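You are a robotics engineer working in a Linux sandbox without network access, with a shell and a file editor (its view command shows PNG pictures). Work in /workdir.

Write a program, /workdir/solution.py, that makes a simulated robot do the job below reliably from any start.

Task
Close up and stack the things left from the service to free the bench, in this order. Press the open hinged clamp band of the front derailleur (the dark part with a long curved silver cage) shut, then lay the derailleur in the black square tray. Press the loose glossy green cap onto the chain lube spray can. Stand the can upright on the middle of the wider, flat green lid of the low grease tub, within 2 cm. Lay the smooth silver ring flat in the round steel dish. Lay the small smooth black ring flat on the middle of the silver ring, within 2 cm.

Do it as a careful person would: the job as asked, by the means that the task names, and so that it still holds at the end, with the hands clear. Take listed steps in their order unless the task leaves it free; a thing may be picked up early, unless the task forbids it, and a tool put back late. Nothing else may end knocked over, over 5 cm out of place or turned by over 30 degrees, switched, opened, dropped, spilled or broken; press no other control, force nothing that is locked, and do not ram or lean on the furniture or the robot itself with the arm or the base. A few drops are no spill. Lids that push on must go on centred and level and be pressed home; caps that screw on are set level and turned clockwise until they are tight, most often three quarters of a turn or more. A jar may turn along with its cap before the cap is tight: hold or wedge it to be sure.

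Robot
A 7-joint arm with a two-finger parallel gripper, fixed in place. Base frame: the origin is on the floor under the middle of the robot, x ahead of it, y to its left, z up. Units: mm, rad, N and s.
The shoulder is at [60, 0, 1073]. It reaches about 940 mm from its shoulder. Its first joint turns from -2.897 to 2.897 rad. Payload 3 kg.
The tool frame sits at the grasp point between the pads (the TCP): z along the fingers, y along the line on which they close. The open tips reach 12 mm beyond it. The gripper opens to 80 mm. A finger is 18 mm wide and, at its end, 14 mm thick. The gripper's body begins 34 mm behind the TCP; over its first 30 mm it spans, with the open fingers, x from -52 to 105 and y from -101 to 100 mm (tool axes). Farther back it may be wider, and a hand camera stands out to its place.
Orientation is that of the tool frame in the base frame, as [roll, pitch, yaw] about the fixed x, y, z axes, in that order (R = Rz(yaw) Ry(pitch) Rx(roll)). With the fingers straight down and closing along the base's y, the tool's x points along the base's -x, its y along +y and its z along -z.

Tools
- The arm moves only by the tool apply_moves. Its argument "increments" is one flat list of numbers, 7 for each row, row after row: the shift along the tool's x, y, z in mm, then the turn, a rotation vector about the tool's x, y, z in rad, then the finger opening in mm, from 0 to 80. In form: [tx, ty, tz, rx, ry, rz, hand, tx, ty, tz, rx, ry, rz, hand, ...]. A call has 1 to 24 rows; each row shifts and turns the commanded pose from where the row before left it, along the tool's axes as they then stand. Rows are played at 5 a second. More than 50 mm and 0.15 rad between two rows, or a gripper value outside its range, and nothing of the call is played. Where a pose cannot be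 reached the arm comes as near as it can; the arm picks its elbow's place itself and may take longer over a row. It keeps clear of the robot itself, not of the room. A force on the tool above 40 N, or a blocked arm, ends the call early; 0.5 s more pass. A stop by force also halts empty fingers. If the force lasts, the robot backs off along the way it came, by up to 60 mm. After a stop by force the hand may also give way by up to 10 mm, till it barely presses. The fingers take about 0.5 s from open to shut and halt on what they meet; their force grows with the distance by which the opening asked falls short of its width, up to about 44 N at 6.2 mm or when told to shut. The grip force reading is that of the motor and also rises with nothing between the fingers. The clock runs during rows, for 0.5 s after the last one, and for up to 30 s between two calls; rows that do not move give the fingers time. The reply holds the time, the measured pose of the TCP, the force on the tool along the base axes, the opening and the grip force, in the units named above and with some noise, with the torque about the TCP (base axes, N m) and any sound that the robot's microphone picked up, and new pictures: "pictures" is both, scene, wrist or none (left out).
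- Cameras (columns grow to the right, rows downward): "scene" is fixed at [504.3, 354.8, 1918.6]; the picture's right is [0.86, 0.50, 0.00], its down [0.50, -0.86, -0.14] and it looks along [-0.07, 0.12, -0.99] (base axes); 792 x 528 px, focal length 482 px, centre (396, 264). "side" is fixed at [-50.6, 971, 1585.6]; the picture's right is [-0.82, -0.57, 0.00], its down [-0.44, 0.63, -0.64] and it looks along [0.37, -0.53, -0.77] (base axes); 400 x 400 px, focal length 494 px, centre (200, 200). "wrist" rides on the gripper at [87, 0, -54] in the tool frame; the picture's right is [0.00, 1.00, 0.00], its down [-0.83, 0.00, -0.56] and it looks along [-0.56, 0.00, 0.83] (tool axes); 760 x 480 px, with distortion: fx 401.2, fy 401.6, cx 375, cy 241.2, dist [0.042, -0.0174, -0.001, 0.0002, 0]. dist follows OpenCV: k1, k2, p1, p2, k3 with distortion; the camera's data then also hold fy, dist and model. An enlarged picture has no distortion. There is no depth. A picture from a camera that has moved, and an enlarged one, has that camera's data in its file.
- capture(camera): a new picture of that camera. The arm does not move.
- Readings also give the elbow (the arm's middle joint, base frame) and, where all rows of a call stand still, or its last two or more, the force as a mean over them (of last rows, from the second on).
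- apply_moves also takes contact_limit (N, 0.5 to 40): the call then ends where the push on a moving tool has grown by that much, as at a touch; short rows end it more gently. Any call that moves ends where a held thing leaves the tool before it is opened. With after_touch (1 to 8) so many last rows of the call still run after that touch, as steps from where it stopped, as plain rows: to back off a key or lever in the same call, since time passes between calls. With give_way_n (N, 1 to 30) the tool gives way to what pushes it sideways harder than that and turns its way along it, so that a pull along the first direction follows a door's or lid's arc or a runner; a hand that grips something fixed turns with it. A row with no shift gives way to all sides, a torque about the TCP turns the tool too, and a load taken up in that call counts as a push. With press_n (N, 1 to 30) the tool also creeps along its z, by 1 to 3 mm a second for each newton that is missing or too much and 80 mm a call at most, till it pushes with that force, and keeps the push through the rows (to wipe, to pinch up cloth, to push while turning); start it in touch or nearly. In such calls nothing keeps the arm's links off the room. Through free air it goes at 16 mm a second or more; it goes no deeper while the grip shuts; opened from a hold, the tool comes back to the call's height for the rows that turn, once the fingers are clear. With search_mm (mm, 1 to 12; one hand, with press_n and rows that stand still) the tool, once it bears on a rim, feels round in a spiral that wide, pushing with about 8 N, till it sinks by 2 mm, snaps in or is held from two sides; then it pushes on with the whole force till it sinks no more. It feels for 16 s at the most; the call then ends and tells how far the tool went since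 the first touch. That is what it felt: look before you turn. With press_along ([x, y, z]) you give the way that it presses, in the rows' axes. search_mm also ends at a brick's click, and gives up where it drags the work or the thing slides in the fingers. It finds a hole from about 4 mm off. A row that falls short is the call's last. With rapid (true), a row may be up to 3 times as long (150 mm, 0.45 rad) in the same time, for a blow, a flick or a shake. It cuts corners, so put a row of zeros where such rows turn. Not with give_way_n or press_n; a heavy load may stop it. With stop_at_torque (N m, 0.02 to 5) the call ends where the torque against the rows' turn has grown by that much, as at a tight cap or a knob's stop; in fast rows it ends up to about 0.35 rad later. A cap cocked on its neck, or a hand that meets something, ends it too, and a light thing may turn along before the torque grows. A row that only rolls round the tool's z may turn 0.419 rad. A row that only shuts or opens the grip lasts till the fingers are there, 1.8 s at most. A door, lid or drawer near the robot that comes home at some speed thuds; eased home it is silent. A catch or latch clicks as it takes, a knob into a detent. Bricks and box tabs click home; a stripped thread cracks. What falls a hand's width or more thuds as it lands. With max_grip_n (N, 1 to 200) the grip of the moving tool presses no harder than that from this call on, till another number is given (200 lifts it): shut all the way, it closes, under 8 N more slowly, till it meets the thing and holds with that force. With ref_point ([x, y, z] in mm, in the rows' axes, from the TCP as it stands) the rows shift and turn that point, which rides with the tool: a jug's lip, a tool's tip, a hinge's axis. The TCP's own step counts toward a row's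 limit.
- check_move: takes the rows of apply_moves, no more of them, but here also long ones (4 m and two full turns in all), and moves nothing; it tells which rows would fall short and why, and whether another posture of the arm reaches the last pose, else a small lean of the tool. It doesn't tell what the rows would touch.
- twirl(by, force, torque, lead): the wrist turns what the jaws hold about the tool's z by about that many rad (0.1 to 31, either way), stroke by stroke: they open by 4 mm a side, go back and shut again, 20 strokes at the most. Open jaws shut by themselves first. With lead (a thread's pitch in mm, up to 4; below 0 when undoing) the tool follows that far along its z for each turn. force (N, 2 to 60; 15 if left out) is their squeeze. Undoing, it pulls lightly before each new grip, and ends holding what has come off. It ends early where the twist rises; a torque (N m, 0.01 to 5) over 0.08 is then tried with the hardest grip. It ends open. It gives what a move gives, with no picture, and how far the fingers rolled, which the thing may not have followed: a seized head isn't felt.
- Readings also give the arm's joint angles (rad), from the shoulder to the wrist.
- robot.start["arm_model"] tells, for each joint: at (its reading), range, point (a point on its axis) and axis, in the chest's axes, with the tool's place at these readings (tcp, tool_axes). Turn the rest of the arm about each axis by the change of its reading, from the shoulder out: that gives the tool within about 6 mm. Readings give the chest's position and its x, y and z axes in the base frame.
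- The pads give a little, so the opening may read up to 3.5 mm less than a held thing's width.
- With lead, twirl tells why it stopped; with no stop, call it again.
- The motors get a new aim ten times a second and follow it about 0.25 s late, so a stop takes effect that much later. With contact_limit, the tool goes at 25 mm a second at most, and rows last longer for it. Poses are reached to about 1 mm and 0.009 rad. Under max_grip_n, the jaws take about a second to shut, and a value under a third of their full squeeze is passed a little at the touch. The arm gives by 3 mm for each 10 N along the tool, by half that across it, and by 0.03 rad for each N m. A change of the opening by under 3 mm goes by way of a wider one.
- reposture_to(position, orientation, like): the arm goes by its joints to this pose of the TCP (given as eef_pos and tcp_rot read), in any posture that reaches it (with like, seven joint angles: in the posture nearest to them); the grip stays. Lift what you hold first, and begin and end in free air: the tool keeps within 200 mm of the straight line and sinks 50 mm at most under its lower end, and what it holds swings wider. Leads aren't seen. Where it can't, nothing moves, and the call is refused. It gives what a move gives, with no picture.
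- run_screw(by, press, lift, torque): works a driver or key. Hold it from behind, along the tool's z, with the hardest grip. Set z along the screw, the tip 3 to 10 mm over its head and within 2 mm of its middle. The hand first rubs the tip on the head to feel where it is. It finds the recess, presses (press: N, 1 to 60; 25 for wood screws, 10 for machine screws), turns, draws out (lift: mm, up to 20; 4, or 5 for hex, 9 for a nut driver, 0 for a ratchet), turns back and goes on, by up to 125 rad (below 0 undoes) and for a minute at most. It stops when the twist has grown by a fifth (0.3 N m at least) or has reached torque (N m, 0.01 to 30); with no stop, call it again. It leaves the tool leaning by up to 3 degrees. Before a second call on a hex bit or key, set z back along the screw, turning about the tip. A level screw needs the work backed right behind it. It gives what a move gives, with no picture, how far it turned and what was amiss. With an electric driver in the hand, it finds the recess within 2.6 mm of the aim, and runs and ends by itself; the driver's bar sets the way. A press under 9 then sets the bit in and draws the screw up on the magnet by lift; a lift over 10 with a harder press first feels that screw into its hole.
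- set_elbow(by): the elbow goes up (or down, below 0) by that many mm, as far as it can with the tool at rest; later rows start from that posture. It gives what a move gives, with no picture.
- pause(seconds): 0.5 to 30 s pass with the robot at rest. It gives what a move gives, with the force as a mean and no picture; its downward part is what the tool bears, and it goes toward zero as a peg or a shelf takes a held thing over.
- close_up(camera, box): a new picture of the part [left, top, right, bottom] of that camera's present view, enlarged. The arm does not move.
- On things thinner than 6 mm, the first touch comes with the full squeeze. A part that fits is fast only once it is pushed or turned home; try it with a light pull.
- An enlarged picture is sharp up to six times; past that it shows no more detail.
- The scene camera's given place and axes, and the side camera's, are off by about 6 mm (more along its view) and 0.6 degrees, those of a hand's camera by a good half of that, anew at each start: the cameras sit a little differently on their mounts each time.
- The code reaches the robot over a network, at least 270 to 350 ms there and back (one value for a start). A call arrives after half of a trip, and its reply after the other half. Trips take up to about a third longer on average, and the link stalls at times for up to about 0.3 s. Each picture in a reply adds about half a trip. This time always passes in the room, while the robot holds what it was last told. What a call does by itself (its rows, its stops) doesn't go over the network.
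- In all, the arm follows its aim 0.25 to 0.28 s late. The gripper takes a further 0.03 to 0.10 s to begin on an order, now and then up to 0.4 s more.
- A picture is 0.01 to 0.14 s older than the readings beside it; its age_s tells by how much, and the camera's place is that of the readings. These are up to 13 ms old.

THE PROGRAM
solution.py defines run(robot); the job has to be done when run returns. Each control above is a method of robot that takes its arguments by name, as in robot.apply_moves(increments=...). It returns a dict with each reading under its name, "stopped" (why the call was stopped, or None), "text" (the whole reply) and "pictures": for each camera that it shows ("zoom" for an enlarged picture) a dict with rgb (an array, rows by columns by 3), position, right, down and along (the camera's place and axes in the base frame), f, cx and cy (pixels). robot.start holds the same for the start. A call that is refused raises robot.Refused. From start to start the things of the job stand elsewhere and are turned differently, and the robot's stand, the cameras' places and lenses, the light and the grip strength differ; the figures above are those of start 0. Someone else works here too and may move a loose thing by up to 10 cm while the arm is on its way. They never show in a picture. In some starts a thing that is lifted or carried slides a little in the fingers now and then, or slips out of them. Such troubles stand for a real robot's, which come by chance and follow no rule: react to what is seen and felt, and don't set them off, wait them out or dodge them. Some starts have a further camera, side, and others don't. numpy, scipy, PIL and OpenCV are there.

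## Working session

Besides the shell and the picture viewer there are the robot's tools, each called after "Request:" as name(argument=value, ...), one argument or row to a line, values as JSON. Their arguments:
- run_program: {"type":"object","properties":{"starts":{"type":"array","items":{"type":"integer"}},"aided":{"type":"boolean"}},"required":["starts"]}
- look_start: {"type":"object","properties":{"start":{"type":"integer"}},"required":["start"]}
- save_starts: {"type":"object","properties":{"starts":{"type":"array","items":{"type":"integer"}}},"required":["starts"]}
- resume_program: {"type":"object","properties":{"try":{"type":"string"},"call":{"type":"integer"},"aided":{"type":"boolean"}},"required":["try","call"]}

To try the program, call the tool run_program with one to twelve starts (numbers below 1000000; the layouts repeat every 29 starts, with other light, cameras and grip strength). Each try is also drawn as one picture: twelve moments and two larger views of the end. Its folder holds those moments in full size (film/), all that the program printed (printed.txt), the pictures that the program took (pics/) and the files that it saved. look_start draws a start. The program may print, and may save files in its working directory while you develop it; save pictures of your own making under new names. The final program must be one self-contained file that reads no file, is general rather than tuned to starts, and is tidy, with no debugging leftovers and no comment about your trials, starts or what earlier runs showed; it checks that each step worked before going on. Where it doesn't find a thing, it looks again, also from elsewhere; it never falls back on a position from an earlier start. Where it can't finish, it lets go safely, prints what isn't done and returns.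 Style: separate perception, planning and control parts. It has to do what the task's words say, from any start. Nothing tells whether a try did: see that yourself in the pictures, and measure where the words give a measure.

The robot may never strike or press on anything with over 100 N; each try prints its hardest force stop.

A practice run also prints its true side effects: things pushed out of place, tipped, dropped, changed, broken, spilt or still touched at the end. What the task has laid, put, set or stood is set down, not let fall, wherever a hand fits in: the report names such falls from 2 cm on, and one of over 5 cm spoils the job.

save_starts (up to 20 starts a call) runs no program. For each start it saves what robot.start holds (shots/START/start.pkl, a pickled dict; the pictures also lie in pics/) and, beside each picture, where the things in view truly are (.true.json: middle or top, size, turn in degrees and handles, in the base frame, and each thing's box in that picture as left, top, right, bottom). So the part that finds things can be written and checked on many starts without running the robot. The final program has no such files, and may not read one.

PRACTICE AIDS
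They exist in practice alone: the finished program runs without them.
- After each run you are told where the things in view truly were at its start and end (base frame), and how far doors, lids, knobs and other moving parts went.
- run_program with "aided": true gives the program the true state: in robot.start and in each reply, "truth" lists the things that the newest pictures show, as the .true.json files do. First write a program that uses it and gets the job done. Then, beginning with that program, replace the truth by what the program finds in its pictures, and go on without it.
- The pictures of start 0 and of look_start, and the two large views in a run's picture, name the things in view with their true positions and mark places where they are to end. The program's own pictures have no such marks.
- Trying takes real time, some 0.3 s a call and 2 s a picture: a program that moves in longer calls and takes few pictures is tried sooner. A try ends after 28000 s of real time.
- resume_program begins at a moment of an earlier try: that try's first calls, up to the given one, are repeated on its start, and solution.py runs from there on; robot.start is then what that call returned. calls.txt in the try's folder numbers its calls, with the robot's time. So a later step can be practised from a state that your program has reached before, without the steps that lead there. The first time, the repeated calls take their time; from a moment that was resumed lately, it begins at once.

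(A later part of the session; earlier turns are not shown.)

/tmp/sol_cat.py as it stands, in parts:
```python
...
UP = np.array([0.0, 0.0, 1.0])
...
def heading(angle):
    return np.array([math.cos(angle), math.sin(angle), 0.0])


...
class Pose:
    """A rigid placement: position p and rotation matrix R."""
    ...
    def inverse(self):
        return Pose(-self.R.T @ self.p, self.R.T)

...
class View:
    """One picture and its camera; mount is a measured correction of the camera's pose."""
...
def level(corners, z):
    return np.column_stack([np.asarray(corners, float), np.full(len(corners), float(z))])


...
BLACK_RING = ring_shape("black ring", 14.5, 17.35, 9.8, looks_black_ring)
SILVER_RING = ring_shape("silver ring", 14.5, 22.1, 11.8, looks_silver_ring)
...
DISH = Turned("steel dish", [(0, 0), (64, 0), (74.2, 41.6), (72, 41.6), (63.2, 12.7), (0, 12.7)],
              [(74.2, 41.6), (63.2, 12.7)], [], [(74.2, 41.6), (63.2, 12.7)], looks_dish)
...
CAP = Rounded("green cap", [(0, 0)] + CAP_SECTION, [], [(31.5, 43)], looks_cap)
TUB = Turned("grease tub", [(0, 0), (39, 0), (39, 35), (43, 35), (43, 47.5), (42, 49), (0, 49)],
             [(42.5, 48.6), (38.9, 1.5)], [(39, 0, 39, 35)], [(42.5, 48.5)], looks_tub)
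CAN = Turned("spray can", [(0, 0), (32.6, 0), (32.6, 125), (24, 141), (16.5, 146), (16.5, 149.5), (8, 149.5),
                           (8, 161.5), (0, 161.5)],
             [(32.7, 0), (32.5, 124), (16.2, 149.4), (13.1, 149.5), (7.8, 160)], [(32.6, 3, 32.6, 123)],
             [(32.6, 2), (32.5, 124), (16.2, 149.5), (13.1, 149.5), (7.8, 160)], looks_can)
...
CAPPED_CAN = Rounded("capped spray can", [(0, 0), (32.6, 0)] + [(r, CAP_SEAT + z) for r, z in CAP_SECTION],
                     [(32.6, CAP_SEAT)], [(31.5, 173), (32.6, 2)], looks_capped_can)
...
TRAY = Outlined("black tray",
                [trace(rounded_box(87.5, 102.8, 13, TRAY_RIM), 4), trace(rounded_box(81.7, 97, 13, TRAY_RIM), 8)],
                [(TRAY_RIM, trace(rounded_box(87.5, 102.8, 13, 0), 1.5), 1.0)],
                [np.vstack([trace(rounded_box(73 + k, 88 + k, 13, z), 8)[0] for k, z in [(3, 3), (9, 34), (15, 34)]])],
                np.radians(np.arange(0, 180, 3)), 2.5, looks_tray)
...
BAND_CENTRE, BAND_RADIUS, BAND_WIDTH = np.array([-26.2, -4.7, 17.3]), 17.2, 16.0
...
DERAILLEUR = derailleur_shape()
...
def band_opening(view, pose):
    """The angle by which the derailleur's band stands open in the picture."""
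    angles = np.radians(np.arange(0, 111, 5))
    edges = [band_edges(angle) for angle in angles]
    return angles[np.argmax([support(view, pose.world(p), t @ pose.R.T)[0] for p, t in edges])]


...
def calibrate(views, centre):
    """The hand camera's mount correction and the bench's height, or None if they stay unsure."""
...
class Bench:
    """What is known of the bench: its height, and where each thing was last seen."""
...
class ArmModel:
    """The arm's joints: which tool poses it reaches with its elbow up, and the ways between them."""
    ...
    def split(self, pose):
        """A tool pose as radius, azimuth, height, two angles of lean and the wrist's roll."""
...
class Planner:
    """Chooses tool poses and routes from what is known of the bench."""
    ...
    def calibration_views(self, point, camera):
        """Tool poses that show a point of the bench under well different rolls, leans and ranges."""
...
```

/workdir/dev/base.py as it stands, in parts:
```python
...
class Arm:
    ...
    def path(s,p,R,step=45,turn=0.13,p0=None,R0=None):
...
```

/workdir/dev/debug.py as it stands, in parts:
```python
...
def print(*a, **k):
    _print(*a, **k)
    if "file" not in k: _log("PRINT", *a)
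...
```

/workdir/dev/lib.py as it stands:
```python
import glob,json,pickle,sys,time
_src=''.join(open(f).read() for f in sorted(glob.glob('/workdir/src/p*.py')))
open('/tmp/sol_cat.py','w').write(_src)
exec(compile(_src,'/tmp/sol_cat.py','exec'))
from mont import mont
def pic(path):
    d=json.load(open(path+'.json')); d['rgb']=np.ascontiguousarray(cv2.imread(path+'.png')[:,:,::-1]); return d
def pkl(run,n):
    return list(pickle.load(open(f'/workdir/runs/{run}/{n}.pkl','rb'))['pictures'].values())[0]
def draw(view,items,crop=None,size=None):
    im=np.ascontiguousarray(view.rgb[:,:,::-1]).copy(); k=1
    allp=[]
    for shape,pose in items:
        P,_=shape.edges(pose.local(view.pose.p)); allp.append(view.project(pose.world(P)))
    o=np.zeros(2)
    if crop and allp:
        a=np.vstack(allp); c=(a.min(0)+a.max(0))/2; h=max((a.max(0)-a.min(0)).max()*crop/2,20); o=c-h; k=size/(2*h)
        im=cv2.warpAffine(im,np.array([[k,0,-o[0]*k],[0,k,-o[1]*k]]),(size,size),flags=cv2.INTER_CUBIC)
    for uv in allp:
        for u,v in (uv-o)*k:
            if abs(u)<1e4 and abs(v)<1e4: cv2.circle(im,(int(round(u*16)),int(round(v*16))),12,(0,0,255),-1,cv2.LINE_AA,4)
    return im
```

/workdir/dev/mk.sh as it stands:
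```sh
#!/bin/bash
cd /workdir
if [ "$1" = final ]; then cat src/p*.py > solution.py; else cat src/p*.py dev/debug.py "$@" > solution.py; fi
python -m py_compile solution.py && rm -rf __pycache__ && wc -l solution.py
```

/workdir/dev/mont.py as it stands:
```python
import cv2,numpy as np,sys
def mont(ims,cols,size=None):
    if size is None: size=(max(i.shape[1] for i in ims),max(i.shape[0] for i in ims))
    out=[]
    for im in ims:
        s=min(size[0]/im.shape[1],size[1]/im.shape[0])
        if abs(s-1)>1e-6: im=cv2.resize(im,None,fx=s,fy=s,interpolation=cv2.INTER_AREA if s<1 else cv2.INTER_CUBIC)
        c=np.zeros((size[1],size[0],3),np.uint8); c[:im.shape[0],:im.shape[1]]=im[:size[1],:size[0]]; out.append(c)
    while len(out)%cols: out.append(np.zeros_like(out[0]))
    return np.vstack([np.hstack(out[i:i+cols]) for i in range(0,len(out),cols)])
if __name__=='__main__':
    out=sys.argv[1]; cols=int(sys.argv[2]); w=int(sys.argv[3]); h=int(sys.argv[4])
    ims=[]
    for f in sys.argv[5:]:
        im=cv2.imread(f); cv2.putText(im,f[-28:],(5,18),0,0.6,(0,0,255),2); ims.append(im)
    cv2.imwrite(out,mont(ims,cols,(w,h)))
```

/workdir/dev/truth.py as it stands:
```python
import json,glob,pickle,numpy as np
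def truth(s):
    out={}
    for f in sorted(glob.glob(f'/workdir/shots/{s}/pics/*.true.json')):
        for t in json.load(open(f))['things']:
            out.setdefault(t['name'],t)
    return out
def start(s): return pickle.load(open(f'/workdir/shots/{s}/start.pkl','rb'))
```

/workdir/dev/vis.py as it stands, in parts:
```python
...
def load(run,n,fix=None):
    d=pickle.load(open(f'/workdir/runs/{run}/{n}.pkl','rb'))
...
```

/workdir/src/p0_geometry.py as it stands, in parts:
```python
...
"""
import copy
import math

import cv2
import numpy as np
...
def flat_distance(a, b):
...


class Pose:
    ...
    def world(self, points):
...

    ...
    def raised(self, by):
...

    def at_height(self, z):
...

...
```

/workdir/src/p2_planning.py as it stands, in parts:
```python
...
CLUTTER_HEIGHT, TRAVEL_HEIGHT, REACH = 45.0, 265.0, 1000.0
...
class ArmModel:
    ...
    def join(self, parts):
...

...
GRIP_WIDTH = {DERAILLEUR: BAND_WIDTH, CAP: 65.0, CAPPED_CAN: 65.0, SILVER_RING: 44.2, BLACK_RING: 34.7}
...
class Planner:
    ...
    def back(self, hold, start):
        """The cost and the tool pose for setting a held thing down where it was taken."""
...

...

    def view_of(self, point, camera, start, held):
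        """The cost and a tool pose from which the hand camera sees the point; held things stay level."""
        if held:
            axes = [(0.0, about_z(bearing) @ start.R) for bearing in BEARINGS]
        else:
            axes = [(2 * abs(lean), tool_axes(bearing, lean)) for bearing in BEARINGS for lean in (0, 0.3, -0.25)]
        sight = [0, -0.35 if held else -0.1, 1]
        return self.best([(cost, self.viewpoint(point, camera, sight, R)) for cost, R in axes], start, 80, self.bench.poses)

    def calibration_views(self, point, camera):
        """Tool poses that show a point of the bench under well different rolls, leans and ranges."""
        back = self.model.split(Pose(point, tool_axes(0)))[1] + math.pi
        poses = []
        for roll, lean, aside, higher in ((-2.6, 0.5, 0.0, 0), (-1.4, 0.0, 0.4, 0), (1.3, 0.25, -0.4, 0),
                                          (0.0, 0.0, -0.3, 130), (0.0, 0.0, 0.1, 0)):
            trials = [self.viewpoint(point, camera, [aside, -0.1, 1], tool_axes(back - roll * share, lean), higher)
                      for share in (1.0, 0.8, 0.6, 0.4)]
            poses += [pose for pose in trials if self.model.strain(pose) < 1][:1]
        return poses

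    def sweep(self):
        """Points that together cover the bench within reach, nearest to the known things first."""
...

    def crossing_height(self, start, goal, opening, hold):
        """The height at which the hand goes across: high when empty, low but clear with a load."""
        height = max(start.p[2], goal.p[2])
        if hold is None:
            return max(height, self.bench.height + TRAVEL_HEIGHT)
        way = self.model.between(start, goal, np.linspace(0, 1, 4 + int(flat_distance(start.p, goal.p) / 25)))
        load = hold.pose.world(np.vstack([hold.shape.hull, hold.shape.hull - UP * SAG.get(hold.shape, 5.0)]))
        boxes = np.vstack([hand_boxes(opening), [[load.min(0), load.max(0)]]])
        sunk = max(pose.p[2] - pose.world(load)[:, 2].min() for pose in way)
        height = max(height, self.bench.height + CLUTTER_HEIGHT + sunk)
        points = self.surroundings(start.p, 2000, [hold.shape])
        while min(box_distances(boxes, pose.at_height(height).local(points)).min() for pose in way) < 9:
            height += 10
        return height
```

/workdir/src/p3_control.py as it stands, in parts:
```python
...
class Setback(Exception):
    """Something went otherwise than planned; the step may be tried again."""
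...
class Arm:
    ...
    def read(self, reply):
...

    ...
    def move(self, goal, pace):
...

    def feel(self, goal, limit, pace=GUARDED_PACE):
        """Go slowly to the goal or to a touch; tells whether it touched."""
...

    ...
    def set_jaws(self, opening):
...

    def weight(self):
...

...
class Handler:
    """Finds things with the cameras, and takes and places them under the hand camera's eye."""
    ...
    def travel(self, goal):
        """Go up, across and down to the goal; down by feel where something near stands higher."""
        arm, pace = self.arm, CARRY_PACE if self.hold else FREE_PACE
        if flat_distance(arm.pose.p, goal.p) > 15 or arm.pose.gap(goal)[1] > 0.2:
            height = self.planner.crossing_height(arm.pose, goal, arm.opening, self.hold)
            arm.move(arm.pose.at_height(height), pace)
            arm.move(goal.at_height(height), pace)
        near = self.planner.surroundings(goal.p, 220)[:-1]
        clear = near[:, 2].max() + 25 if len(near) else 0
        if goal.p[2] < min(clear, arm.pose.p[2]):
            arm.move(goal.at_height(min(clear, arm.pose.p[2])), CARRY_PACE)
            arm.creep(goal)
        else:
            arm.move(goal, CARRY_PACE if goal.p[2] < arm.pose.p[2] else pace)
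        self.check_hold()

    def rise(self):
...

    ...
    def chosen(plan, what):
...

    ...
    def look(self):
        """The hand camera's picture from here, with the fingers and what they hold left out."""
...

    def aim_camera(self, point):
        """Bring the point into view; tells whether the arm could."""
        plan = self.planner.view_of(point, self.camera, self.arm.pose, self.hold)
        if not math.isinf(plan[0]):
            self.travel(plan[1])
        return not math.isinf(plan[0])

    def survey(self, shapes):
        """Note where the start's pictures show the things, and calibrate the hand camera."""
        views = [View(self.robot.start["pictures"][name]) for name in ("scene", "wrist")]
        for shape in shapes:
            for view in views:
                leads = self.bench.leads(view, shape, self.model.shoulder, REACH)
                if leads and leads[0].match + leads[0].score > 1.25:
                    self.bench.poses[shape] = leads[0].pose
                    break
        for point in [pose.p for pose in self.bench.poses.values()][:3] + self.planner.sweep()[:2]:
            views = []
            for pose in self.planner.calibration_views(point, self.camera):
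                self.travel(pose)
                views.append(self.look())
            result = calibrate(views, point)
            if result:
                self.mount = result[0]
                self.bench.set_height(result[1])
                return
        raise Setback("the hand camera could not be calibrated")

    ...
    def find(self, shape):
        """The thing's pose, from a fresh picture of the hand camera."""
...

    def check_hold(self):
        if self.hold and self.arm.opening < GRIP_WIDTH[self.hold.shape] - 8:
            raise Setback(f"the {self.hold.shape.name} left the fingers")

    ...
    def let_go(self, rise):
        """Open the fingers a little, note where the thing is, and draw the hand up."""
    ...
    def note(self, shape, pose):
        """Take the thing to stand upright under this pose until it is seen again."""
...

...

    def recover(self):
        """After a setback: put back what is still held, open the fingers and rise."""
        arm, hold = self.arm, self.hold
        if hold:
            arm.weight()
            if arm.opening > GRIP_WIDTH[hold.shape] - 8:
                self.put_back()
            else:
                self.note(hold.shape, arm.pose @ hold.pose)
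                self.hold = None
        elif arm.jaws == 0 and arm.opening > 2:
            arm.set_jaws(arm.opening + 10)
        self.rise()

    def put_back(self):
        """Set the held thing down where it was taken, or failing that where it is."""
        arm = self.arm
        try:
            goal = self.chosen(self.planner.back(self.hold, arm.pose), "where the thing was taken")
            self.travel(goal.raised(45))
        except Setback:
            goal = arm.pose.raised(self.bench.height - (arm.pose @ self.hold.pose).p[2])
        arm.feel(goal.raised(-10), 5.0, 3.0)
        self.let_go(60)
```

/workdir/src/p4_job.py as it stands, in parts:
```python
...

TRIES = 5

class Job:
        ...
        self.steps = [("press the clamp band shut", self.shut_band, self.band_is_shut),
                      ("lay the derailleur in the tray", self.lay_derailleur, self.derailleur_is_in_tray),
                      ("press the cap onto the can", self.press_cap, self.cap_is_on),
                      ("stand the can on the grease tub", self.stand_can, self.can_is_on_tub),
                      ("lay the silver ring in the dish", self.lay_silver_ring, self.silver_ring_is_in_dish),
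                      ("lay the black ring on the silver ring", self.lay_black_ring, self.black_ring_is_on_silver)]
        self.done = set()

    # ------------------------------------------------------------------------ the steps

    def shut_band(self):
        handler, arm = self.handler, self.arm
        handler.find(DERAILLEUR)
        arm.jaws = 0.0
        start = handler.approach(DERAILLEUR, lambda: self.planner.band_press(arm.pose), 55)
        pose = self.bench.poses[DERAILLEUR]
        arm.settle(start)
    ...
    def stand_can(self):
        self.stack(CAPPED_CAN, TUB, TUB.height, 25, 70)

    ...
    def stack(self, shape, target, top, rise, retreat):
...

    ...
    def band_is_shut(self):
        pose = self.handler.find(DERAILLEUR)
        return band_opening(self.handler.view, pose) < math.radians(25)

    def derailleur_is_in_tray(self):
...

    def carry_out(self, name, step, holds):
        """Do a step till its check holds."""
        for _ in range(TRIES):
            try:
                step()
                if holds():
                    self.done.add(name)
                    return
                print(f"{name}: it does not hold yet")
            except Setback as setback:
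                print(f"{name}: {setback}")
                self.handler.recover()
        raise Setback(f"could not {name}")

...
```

View /workdir/view/m1.png

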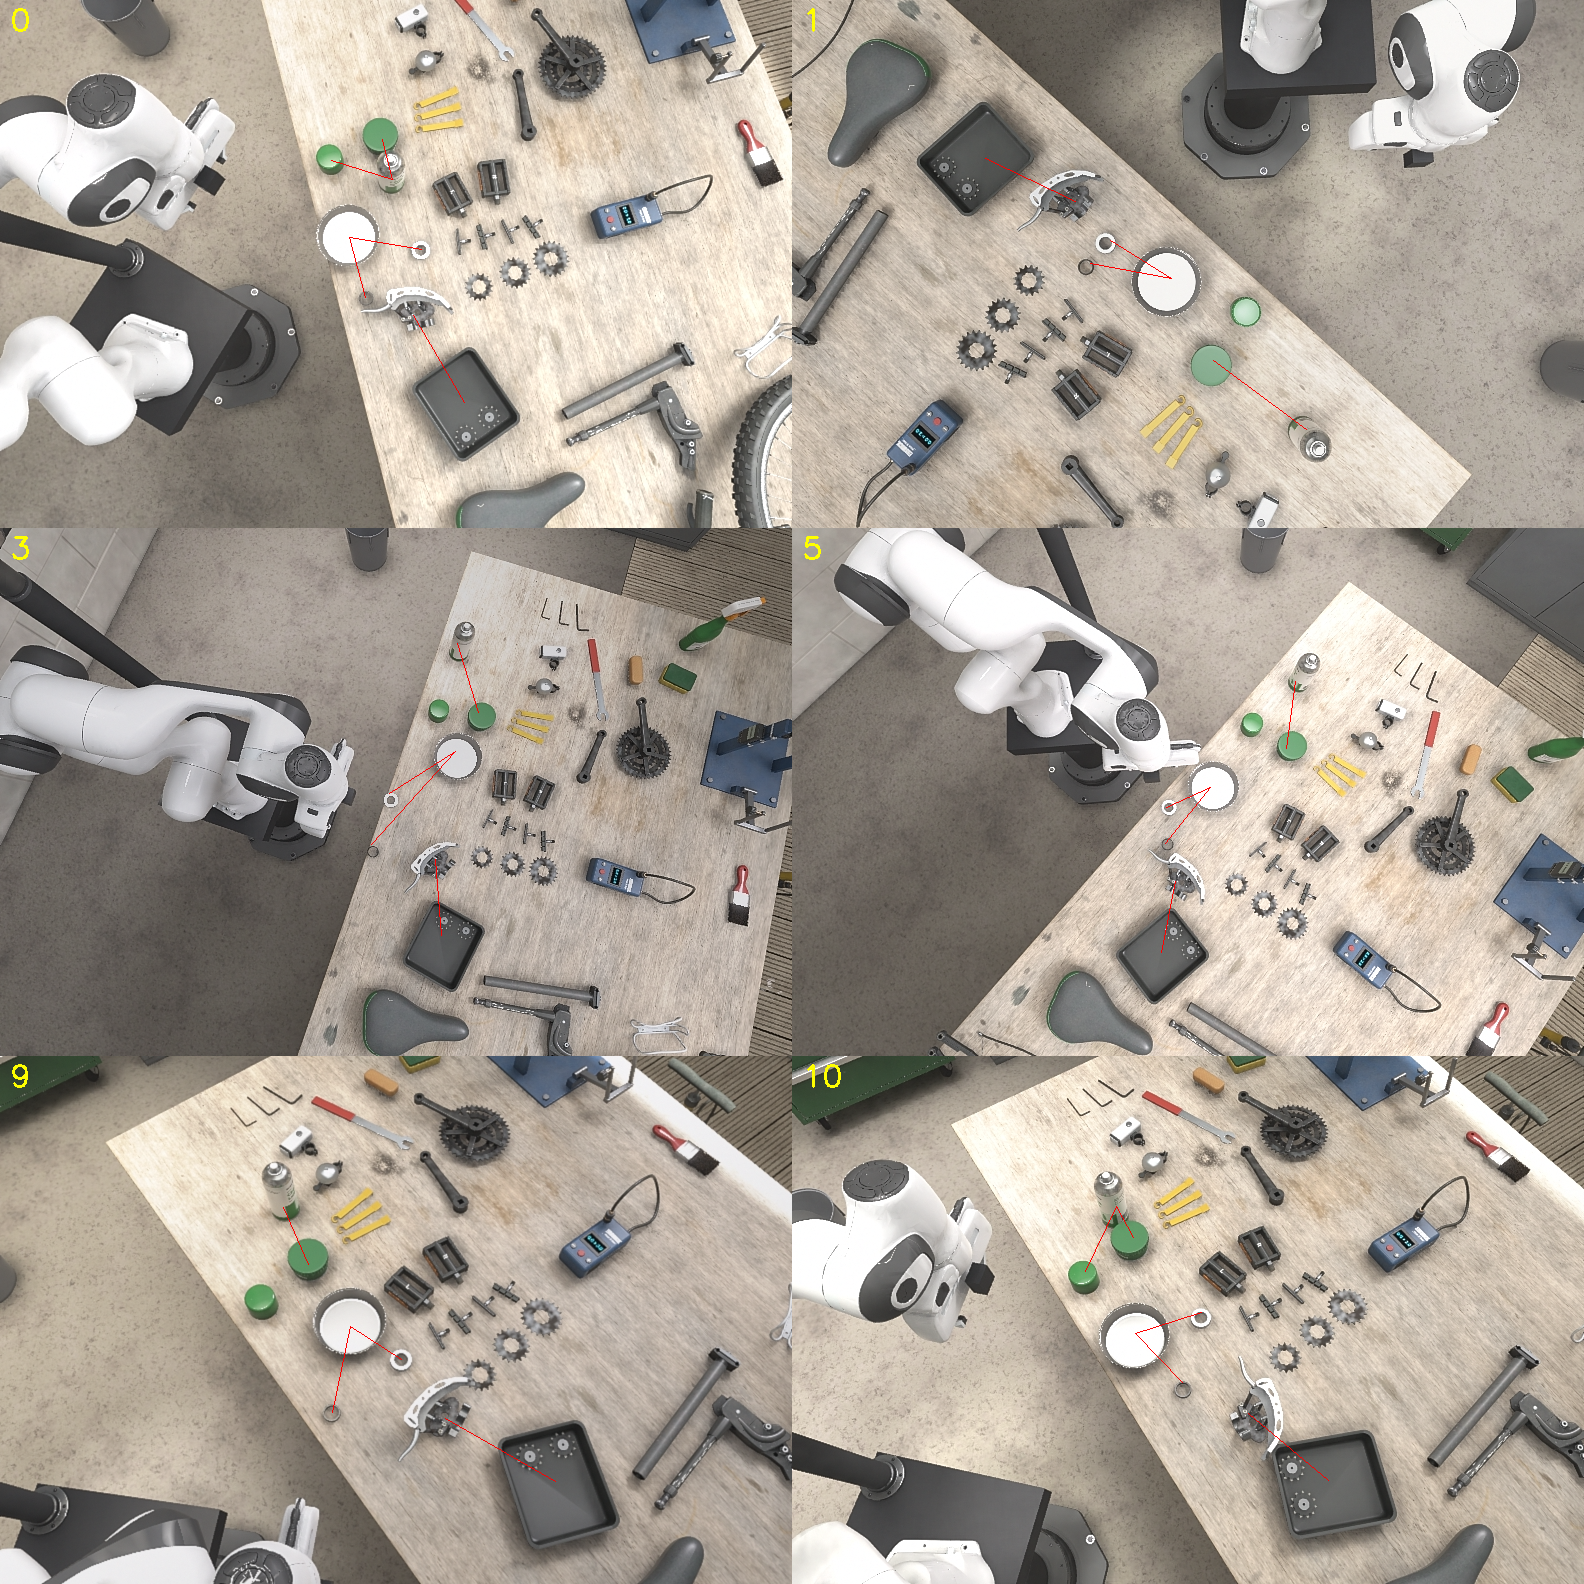

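```bash
cd /workdir && cat > dev/t20.py <<'E'
import sys; sys.path.insert(0,'dev')
from lib import *
from truth import *
st=start(0); model=ArmModel(st); b=Bench(); pl=Planner(model,b)
tool=Pose(st['eef_pos'],Rotation.from_euler('xyz',st['tcp_rot']).as_matrix())
cam=tool.inverse()@View(st['pictures']['wrist']).given
for r in range(380,861,40):
    p=model.shoulder*[1,1,0]+r*heading(0.6)+UP*760
    vs=pl.calibration_views(p,cam)
    print(r,len(vs),[np.round(model.split(v)[[0,2,5]],1).tolist() for v in vs])
E
python dev/t20.py
```

```text
380 5 [[358.1, 1025.0, -2.0], [519.5, 1025.0, -1.6], [511.7, 1025.0, 1.4], [270.3, 1155.0, 0.6], [297.0, 1025.0, -0.1]]
420 5 [[376.7, 1025.0, -2.5], [558.6, 1025.0, -1.6], [551.5, 1025.0, 1.4], [304.3, 1155.0, 0.5], [336.8, 1025.0, -0.1]]
460 5 [[416.6, 1025.0, -2.5], [597.9, 1025.0, -1.6], [591.4, 1025.0, 1.4], [339.6, 1155.0, 0.5], [376.6, 1025.0, -0.1]]
500 5 [[456.5, 1025.0, -2.5], [637.3, 1025.0, -1.6], [631.2, 1025.0, 1.4], [375.8, 1155.0, 0.4], [416.4, 1025.0, -0.1]]
540 5 [[496.4, 1025.0, -2.5], [676.8, 1025.0, -1.6], [671.1, 1025.0, 1.4], [412.7, 1155.0, 0.4], [456.2, 1025.0, -0.1]]
580 5 [[536.4, 1025.0, -2.5], [716.3, 1025.0, -1.6], [711.0, 1025.0, 1.4], [450.2, 1155.0, 0.3], [496.1, 1025.0, -0.1]]
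620 5 [[576.3, 1025.0, -2.6], [755.8, 1025.0, -1.5], [750.9, 1025.0, 1.4], [488.0, 1155.0, 0.3], [536.0, 1025.0, -0.1]]
660 5 [[616.3, 1025.0, -2.6], [765.9, 1025.0, -1.3], [727.5, 1025.0, 0.7], [526.2, 1155.0, 0.3], [575.9, 1025.0, -0.1]]
700 4 [[656.2, 1025.0, -2.6], [767.7, 1025.0, -1.0], [564.6, 1155.0, 0.3], [615.9, 1025.0, -0.1]]
740 4 [[696.2, 1025.0, -2.6], [763.4, 1025.0, -0.8], [603.2, 1155.0, 0.3], [655.8, 1025.0, -0.1]]
780 3 [[736.2, 1025.0, -2.6], [642.0, 1155.0, 0.2], [695.7, 1025.0, -0.1]]
820 3 [[776.1, 1025.0, -2.6], [681.0, 1155.0, 0.2], [735.7, 1025.0, -0.0]]
860 2 [[816.1, 1025.0, -2.6], [720.0, 1155.0, 0.2]]
```

```bash
cd /workdir && cp -r src /tmp/src_bak_1 && python - <<'E'
import re
def sub(f,a,b,n=1):
    s=open(f).read(); assert s.count(a)>=1,(f,a); assert n!=1 or s.count(a)==1,(f,a,s.count(a)); open(f,'w').write(s.replace(a,b))
P='src/p2_planning.py'; C='src/p3_control.py'; J='src/p4_job.py'
sub('src/p0_geometry.py','import copy\nimport math\n','import copy\nimport math\nfrom collections import namedtuple\n')
sub(P,'''        """The height at which the hand goes across: high when empty, low but clear with a load."""
        height = max(start.p[2], goal.p[2])
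        if hold is None:
            return max(height, self.bench.height + TRAVEL_HEIGHT)
''','''        """The least height at which the hand goes across: high when empty, low but clear with a load."""
        height = self.bench.height + TRAVEL_HEIGHT
        if hold is None:
            return height
''')
sub(P,"height = max(height, self.bench.height + CLUTTER_HEIGHT + sunk)","height = max(min(height, goal.p[2]), self.bench.height + CLUTTER_HEIGHT + sunk)")
sub(P,'''    def view_of(self, point, camera, start, held):
        """The cost and a tool pose from which the hand camera sees the point; held things stay level."""
''','''    def view_of(self, point, camera, start, held, side=None):
        """The cost and a tool pose from which the hand camera sees the point, from a side if one is given.

        Held things stay level.
        """
''')
sub(P,'''        sight = [0, -0.35 if held else -0.1, 1]
''','''        if side is not None:
            axes = [(cost + 3 * (1 - R[:, 0] @ side), R) for cost, R in axes]
        sight = [0, -0.35 if held else -0.1, 1]
''')
sub(C,'''            arm.move(arm.pose.at_height(height), pace)
            arm.move(goal.at_height(height), pace)
''','''            arm.move(arm.pose.at_height(max(arm.pose.p[2], height)), pace)
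            arm.move(goal.at_height(max(goal.p[2], height)), pace)
''')
sub(C,'''    def aim_camera(self, point):
        """Bring the point into view; tells whether the arm could."""
        plan = self.planner.view_of(point, self.camera, self.arm.pose, self.hold)
''','''    def aim_camera(self, point, side=None):
        """Bring the point into view; tells whether the arm could."""
        plan = self.planner.view_of(point, self.camera, self.arm.pose, self.hold, side)
''')
sub(C,'''        for point in [pose.p for pose in self.bench.poses.values()][:3] + self.planner.sweep()[:2]:
            views = []
            for pose in self.planner.calibration_views(point, self.camera):
                self.travel(pose)
                views.append(self.look())
            result = calibrate(views, point)
''','''        for point in self.planner.calibration_points():
            views = []
            for pose in self.planner.calibration_views(point, self.camera):
                try:
                    self.travel(pose)
                except Setback as setback:
                    print(f"calibration: {setback}")
                views.append(self.look())
            result = calibrate(views, point)
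''')
sub(P,'''    def calibration_views(self''','''    def calibration_points(self):
        """Points of the bench for the calibration, first those that the hand can go all round."""
        points = [pose.p for pose in self.bench.poses.values()]
        return sorted(points, key=lambda point: abs(flat_distance(point, self.model.shoulder) - 570))[:3] + self.sweep()[:2]

    def calibration_views(self''')
s=open(C).read(); i=s.index('    def recover(self):')
s=s[:i]+'''    def recover(self):
        """After a setback: put back what is still held, open the fingers and rise."""
        for attempt in range(3):
            try:
                self.empty_hand(attempt == 0)
                self.rise()
                return
            except Setback as setback:
                print(f"freeing the hand: {setback}")

    def empty_hand(self, go_back):
        """Set a held thing down where it was taken, or else where it is; note one that is gone."""
        arm, hold = self.arm, self.hold
        arm.weight()
        if hold is None:
            if arm.jaws == 0 and arm.opening > 2:
                arm.set_jaws(arm.opening + 10)
        elif not self.still_holds():
            self.note(hold.shape, arm.pose @ hold.pose)
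            self.hold = None
        else:
            if go_back:
                self.travel(self.chosen(self.planner.back(hold, arm.pose), "where the thing was taken").raised(45))
            arm.feel(arm.pose.raised(self.bench.height - 10 - (arm.pose @ hold.pose).p[2]), 5.0, 3.0)
            self.let_go(60)
'''
open(C,'w').write(s)
sub(C,'''    def check_hold(self):
        if self.hold and self.arm.opening < GRIP_WIDTH[self.hold.shape] - 8:
''','''    def still_holds(self):
        return self.arm.opening > GRIP_WIDTH[self.hold.shape] - 8

    def check_hold(self):
        if self.hold and not self.still_holds():
''')
s=open(J).read()
i=s.index('TRIES = 5'); j=s.index('    # ------------------------------------------------------------------------ the steps')
s=s[:i]+'''MOST_TRIES = 18
Step = namedtuple("Step", "name do holds")


class Job:
    def __init__(self, robot):
        self.handler = Handler(robot)
        self.arm, self.planner, self.bench = self.handler.arm, self.handler.planner, self.handler.bench
        self.steps = [Step("press the clamp band shut", self.shut_band, self.band_is_shut),
                      Step("lay the derailleur in the tray", self.lay_derailleur, self.derailleur_is_in_tray),
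                      Step("press the cap onto the can", self.press_cap, self.cap_is_on),
                      Step("stand the can on the grease tub", self.stand_can, self.can_is_on_tub),
                      Step("lay the silver ring in the dish", self.lay_silver_ring, self.silver_ring_is_in_dish),
                      Step("lay the black ring on the silver ring", self.lay_black_ring, self.black_ring_is_on_silver)]
        self.done, self.doubted = set(), set()

'''+s[j:]
i=s.index('    def carry_out(')
s=s[:i]+'''    def undone(self):
        return [step for step in self.steps if step not in self.done]

    def review(self):
        """Look again at the steps that are in doubt, and reopen those that no longer hold."""
        for step in self.steps:
            if step in self.doubted & self.done and not step.holds():
                print(f"{step.name}: it no longer holds")
                self.done.remove(step)
            self.doubted.discard(step)

    def attempt(self, step):
        """Do a step and check it. Till it holds, the step before it is in doubt; after the last, the earlier ones."""
        self.doubted.update(self.steps[:self.steps.index(step)][-1:])
        step.do()
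        if not step.holds():
            raise Setback("it does not hold")
        self.done.add(step)
        self.doubted = set() if self.undone() else set(self.steps[:-2])

    def work(self):
        self.handler.survey([DERAILLEUR, TRAY, CAN, CAP, TUB, SILVER_RING, DISH, BLACK_RING])
        for _ in range(MOST_TRIES):
            try:
                self.review()
                if not self.undone():
                    return
                self.attempt(self.undone()[0])
            except Setback as setback:
                print(f"{(self.undone() or self.steps[-1:])[0].name}: {setback}")
                self.handler.recover()


def run(robot):
    job = Job(robot)
    try:
        job.work()
    except (Setback, Missing, robot.Refused) as reason:
        print(f"Stopping: {reason}")
    job.handler.recover()
    print("Not done: " + "; ".join(step.name for step in job.undone()) if job.undone() else "All steps are done.")
'''
open(J,'w').write(s)
sub(J,'''        pose = self.handler.find(DERAILLEUR)
        return band_opening(self.handler.view, pose) < math.radians(25)
''','''        """The band is looked at along its hinge, from the side on which nothing covers it."""
        known = self.bench.poses[DERAILLEUR]
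        self.handler.aim_camera(known.world(BAND_CENTRE), -known.R[:, 0])
        pose = self.handler.find(DERAILLEUR)
        return band_opening(self.handler.view, pose) < math.radians(12)
''')
sub(J,"self.stack(CAPPED_CAN, TUB, TUB.height, 25, 70)","self.stack(CAPPED_CAN, TUB, TUB.height, 14, 70)")
E
dev/mk.sh
```

```text
1632 solution.py
```

```bash
cd /workdir && sed -i 's/TUB.height, 14, 70)/TUB.height, 22, 70)/' src/p4_job.py && dev/mk.sh
```

```text
1632 solution.py
```

Request:
run_program(
  starts=[1,3],
  aided=true,
)

```text
start 1: the program ran to its end; ended at 451 s after 195 calls; force stops 0; side effects: none; picture: runs/013_start1/film.png
truly, at the start (base frame, mm): derailleur clamp band middle [412.0, -450.0, 798.0], turned to 100.0 degrees (shut 0.0, open 100.0); front derailleur middle [417.0, -494.0, 778.0], turned -137.0 degrees; gear tray top [310.0, -693.0, 763.0], turned 40.0 degrees; chain lube can middle [940.0, -6.0, 841.0], turned 137.0 degrees; grease tub lid middle [781.0, -202.0, 802.0], turned -135.0 degrees; headset cup middle [506.0, -420.0, 766.0], turned 17.0 degrees; parts dish top [598.0, -288.0, 774.0], turned 174.0 degrees; headset spacer middle [556.0, -466.0, 765.0], turned 21.0 degrees
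truly, at the end (base frame, mm): derailleur clamp band middle [301.0, -670.0, 790.0], turned to -0.0 degrees (shut 0.0, open 100.0); front derailleur middle [306.0, -697.0, 782.0], turned -80.0 degrees; gear tray top [310.0, -693.0, 763.0], turned 40.0 degrees; chain lube can middle [780.0, -205.0, 890.0], turned 92.0 degrees; grease tub lid middle [781.0, -202.0, 802.0], turned -135.0 degrees; headset cup middle [597.0, -287.0, 780.0], turned 30.0 degrees; parts dish top [598.0, -289.0, 774.0], turned 174.0 degrees; headset spacer middle [595.0, -286.0, 791.0], turned 35.0 degrees; lid middle [780.0, -205.0, 962.0], turned -91.0 degrees; grease tub middle [781.0, -202.0, 782.0], turned -135.0 degrees; steel parts dish middle [598.0, -289.0, 781.0], turned 174.0 degrees; tyre lever middle [891.0, -308.0, 764.0], turned -51.0 degrees; tyre lever middle [921.0, -286.0, 764.0], turned -44.0 degrees; left pedal middle [750.0, -424.0, 772.0], turned -123.0 degrees; tyre lever middle [951.0, -265.0, 764.0], turned -37.0 degrees; bell lever middle [985.0, -183.0, 777.0], turned to -0.0 degrees (shut 0.0, open 20.0)
truly, parts that move: derailleur clamp band turns from 0 (shut) to 100 (open) degrees: 100 at the start, -0 to 100 on the way, -0 at the end; left pedal spindle turns from 0 (shut) to 360 (open) degrees: -0 at the start, -0 to -0 on the way, -0 at the end; derailleur cage slides from 0 (shut) to 12 (open) mm: -0 at the start, -0 to -0 on the way, -0 at the end; right pedal spindle turns from 0 (shut) to 360 (open) degrees: -0 at the start, -0 to -0 on the way, -0 at the end; derailleur cable arm turns from 0 (shut) to 25 (open) degrees: -0 at the start, -0 to -0 on the way, -0 at the end; kickstand foot slides from 0 (shut) to 40 (open) mm: 0 at the start, 0 to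 0 on the way, 0 at the end; kickstand lock collar turns from 0 (shut) to 180 (open) degrees: -0 at the start, -0 to -0 on the way, -0 at the end; bell lever turns from 0 (shut) to 20 (open) degrees: -0 at the start, -0 to -0 on the way, -0 at the end
All steps are done.

start 3: the program ran to its end; ended at 434 s after 177 calls; force stops 0; side effects: none; picture: runs/013_start3/film.png
truly, at the start (base frame, mm): derailleur clamp band middle [742.0, -6.0, 798.0], turned to 100.0 degrees (shut 0.0, open 100.0); front derailleur middle [706.0, -31.0, 778.0], turned 163.0 degrees; gear tray top [791.0, -240.0, 763.0], turned 170.0 degrees; chain lube can middle [561.0, 667.0, 841.0], turned 141.0 degrees; grease tub lid middle [695.0, 460.0, 802.0], turned -90.0 degrees; headset cup middle [507.0, 118.0, 766.0], turned -84.0 degrees; parts dish top [662.0, 312.0, 774.0], turned -4.0 degrees; headset spacer middle [506.0, -51.0, 765.0], turned 81.0 degrees; derailleur cage middle [678.0, -7.0, 802.0], slid to -0.0 (shut 0.0, open 12.0); derailleur cable arm middle [652.0, -100.0, 798.0], turned to -0.0 degrees (shut 0.0, open 25.0)
truly, at the end (base frame, mm): derailleur clamp band middle [764.0, -269.0, 790.0], turned to -0.0 degrees (shut 0.0, open 100.0); front derailleur middle [785.0, -252.0, 782.0], turned 39.0 degrees; gear tray top [791.0, -240.0, 763.0], turned 170.0 degrees; chain lube can middle [696.0, 461.0, 890.0], turned 125.0 degrees; grease tub lid middle [695.0, 460.0, 802.0], turned -90.0 degrees; headset cup middle [663.0, 311.0, 780.0], turned -69.0 degrees; parts dish top [662.0, 312.0, 774.0], turned -4.0 degrees; headset spacer middle [664.0, 312.0, 791.0], turned 69.0 degrees; lid middle [696.0, 461.0, 962.0], turned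 117.0 degrees; grease tub middle [695.0, 460.0, 782.0], turned -90.0 degrees; steel parts dish middle [662.0, 312.0, 781.0], turned -4.0 degrees; left pedal middle [830.0, 280.0, 772.0], turned -78.0 degrees; tyre lever middle [848.0, 462.0, 764.0], turned -6.0 degrees; left pedal spindle middle [842.0, 225.0, 772.0], turned to -0.0 degrees (shut 0.0, open 360.0); tyre lever middle [854.0, 498.0, 764.0], turned 1.0 degrees; tyre lever middle [860.0, 535.0, 764.0], turned 8.0 degrees
truly, parts that move: derailleur clamp band turns from 0 (shut) to 100 (open) degrees: 100 at the start, -0 to 100 on the way, -0 at the end; derailleur cage slides from 0 (shut) to 12 (open) mm: -0 at the start, -0 to -0 on the way, -0 at the end; derailleur cable arm turns from 0 (shut) to 25 (open) degrees: -0 at the start, -0 to -0 on the way, -0 at the end; kickstand foot slides from 0 (shut) to 40 (open) mm: 0 at the start, 0 to 0 on the way, 0 at the end; kickstand lock collar turns from 0 (shut) to 180 (open) degrees: -0 at the start, -0 to -0 on the way, -0 at the end; left pedal spindle turns from 0 (shut) to 360 (open) degrees: -0 at the start, -0 to -0 on the way, -0 at the end; bell lever turns from 0 (shut) to 20 (open) degrees: -0 at the start, -0 to -0 on the way, -0 at the end
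All steps are done.
```

```bash
cd /workdir && python dev/sum.py 013 | cut -c1-200; grep -h "band" runs/013*/log.txt | grep -v truth
```

```text
== 013_start1
#15    50 calibrate ('[-0.5 0.9 -2.9]', '[0.0043 0.0034 -0.0016]', '759.04')
#135   293 TRUTH-MOVED headset cup [549.0, -382.0, 766.0] 14.0 tilt 0 was [506.0, -420.0, 766.0]
#195   381 PRINT All steps are done.
#195   381 end
== 013_start3
#16    50 calibrate ('[-2.1 -2.7 -6.1]', '[0.0027 0.0036 0.0044]', '760.07')
#29    74 seen derailleur [708.7 -30.7 760.1] yaw 163 tilt 0 match 0.69 share 1.00 err [1.7 0.3]
#177   372 PRINT All steps are done.
#177   372 end
   77    band 0
  371    band 0
   74    band 0
  361    band 0
```

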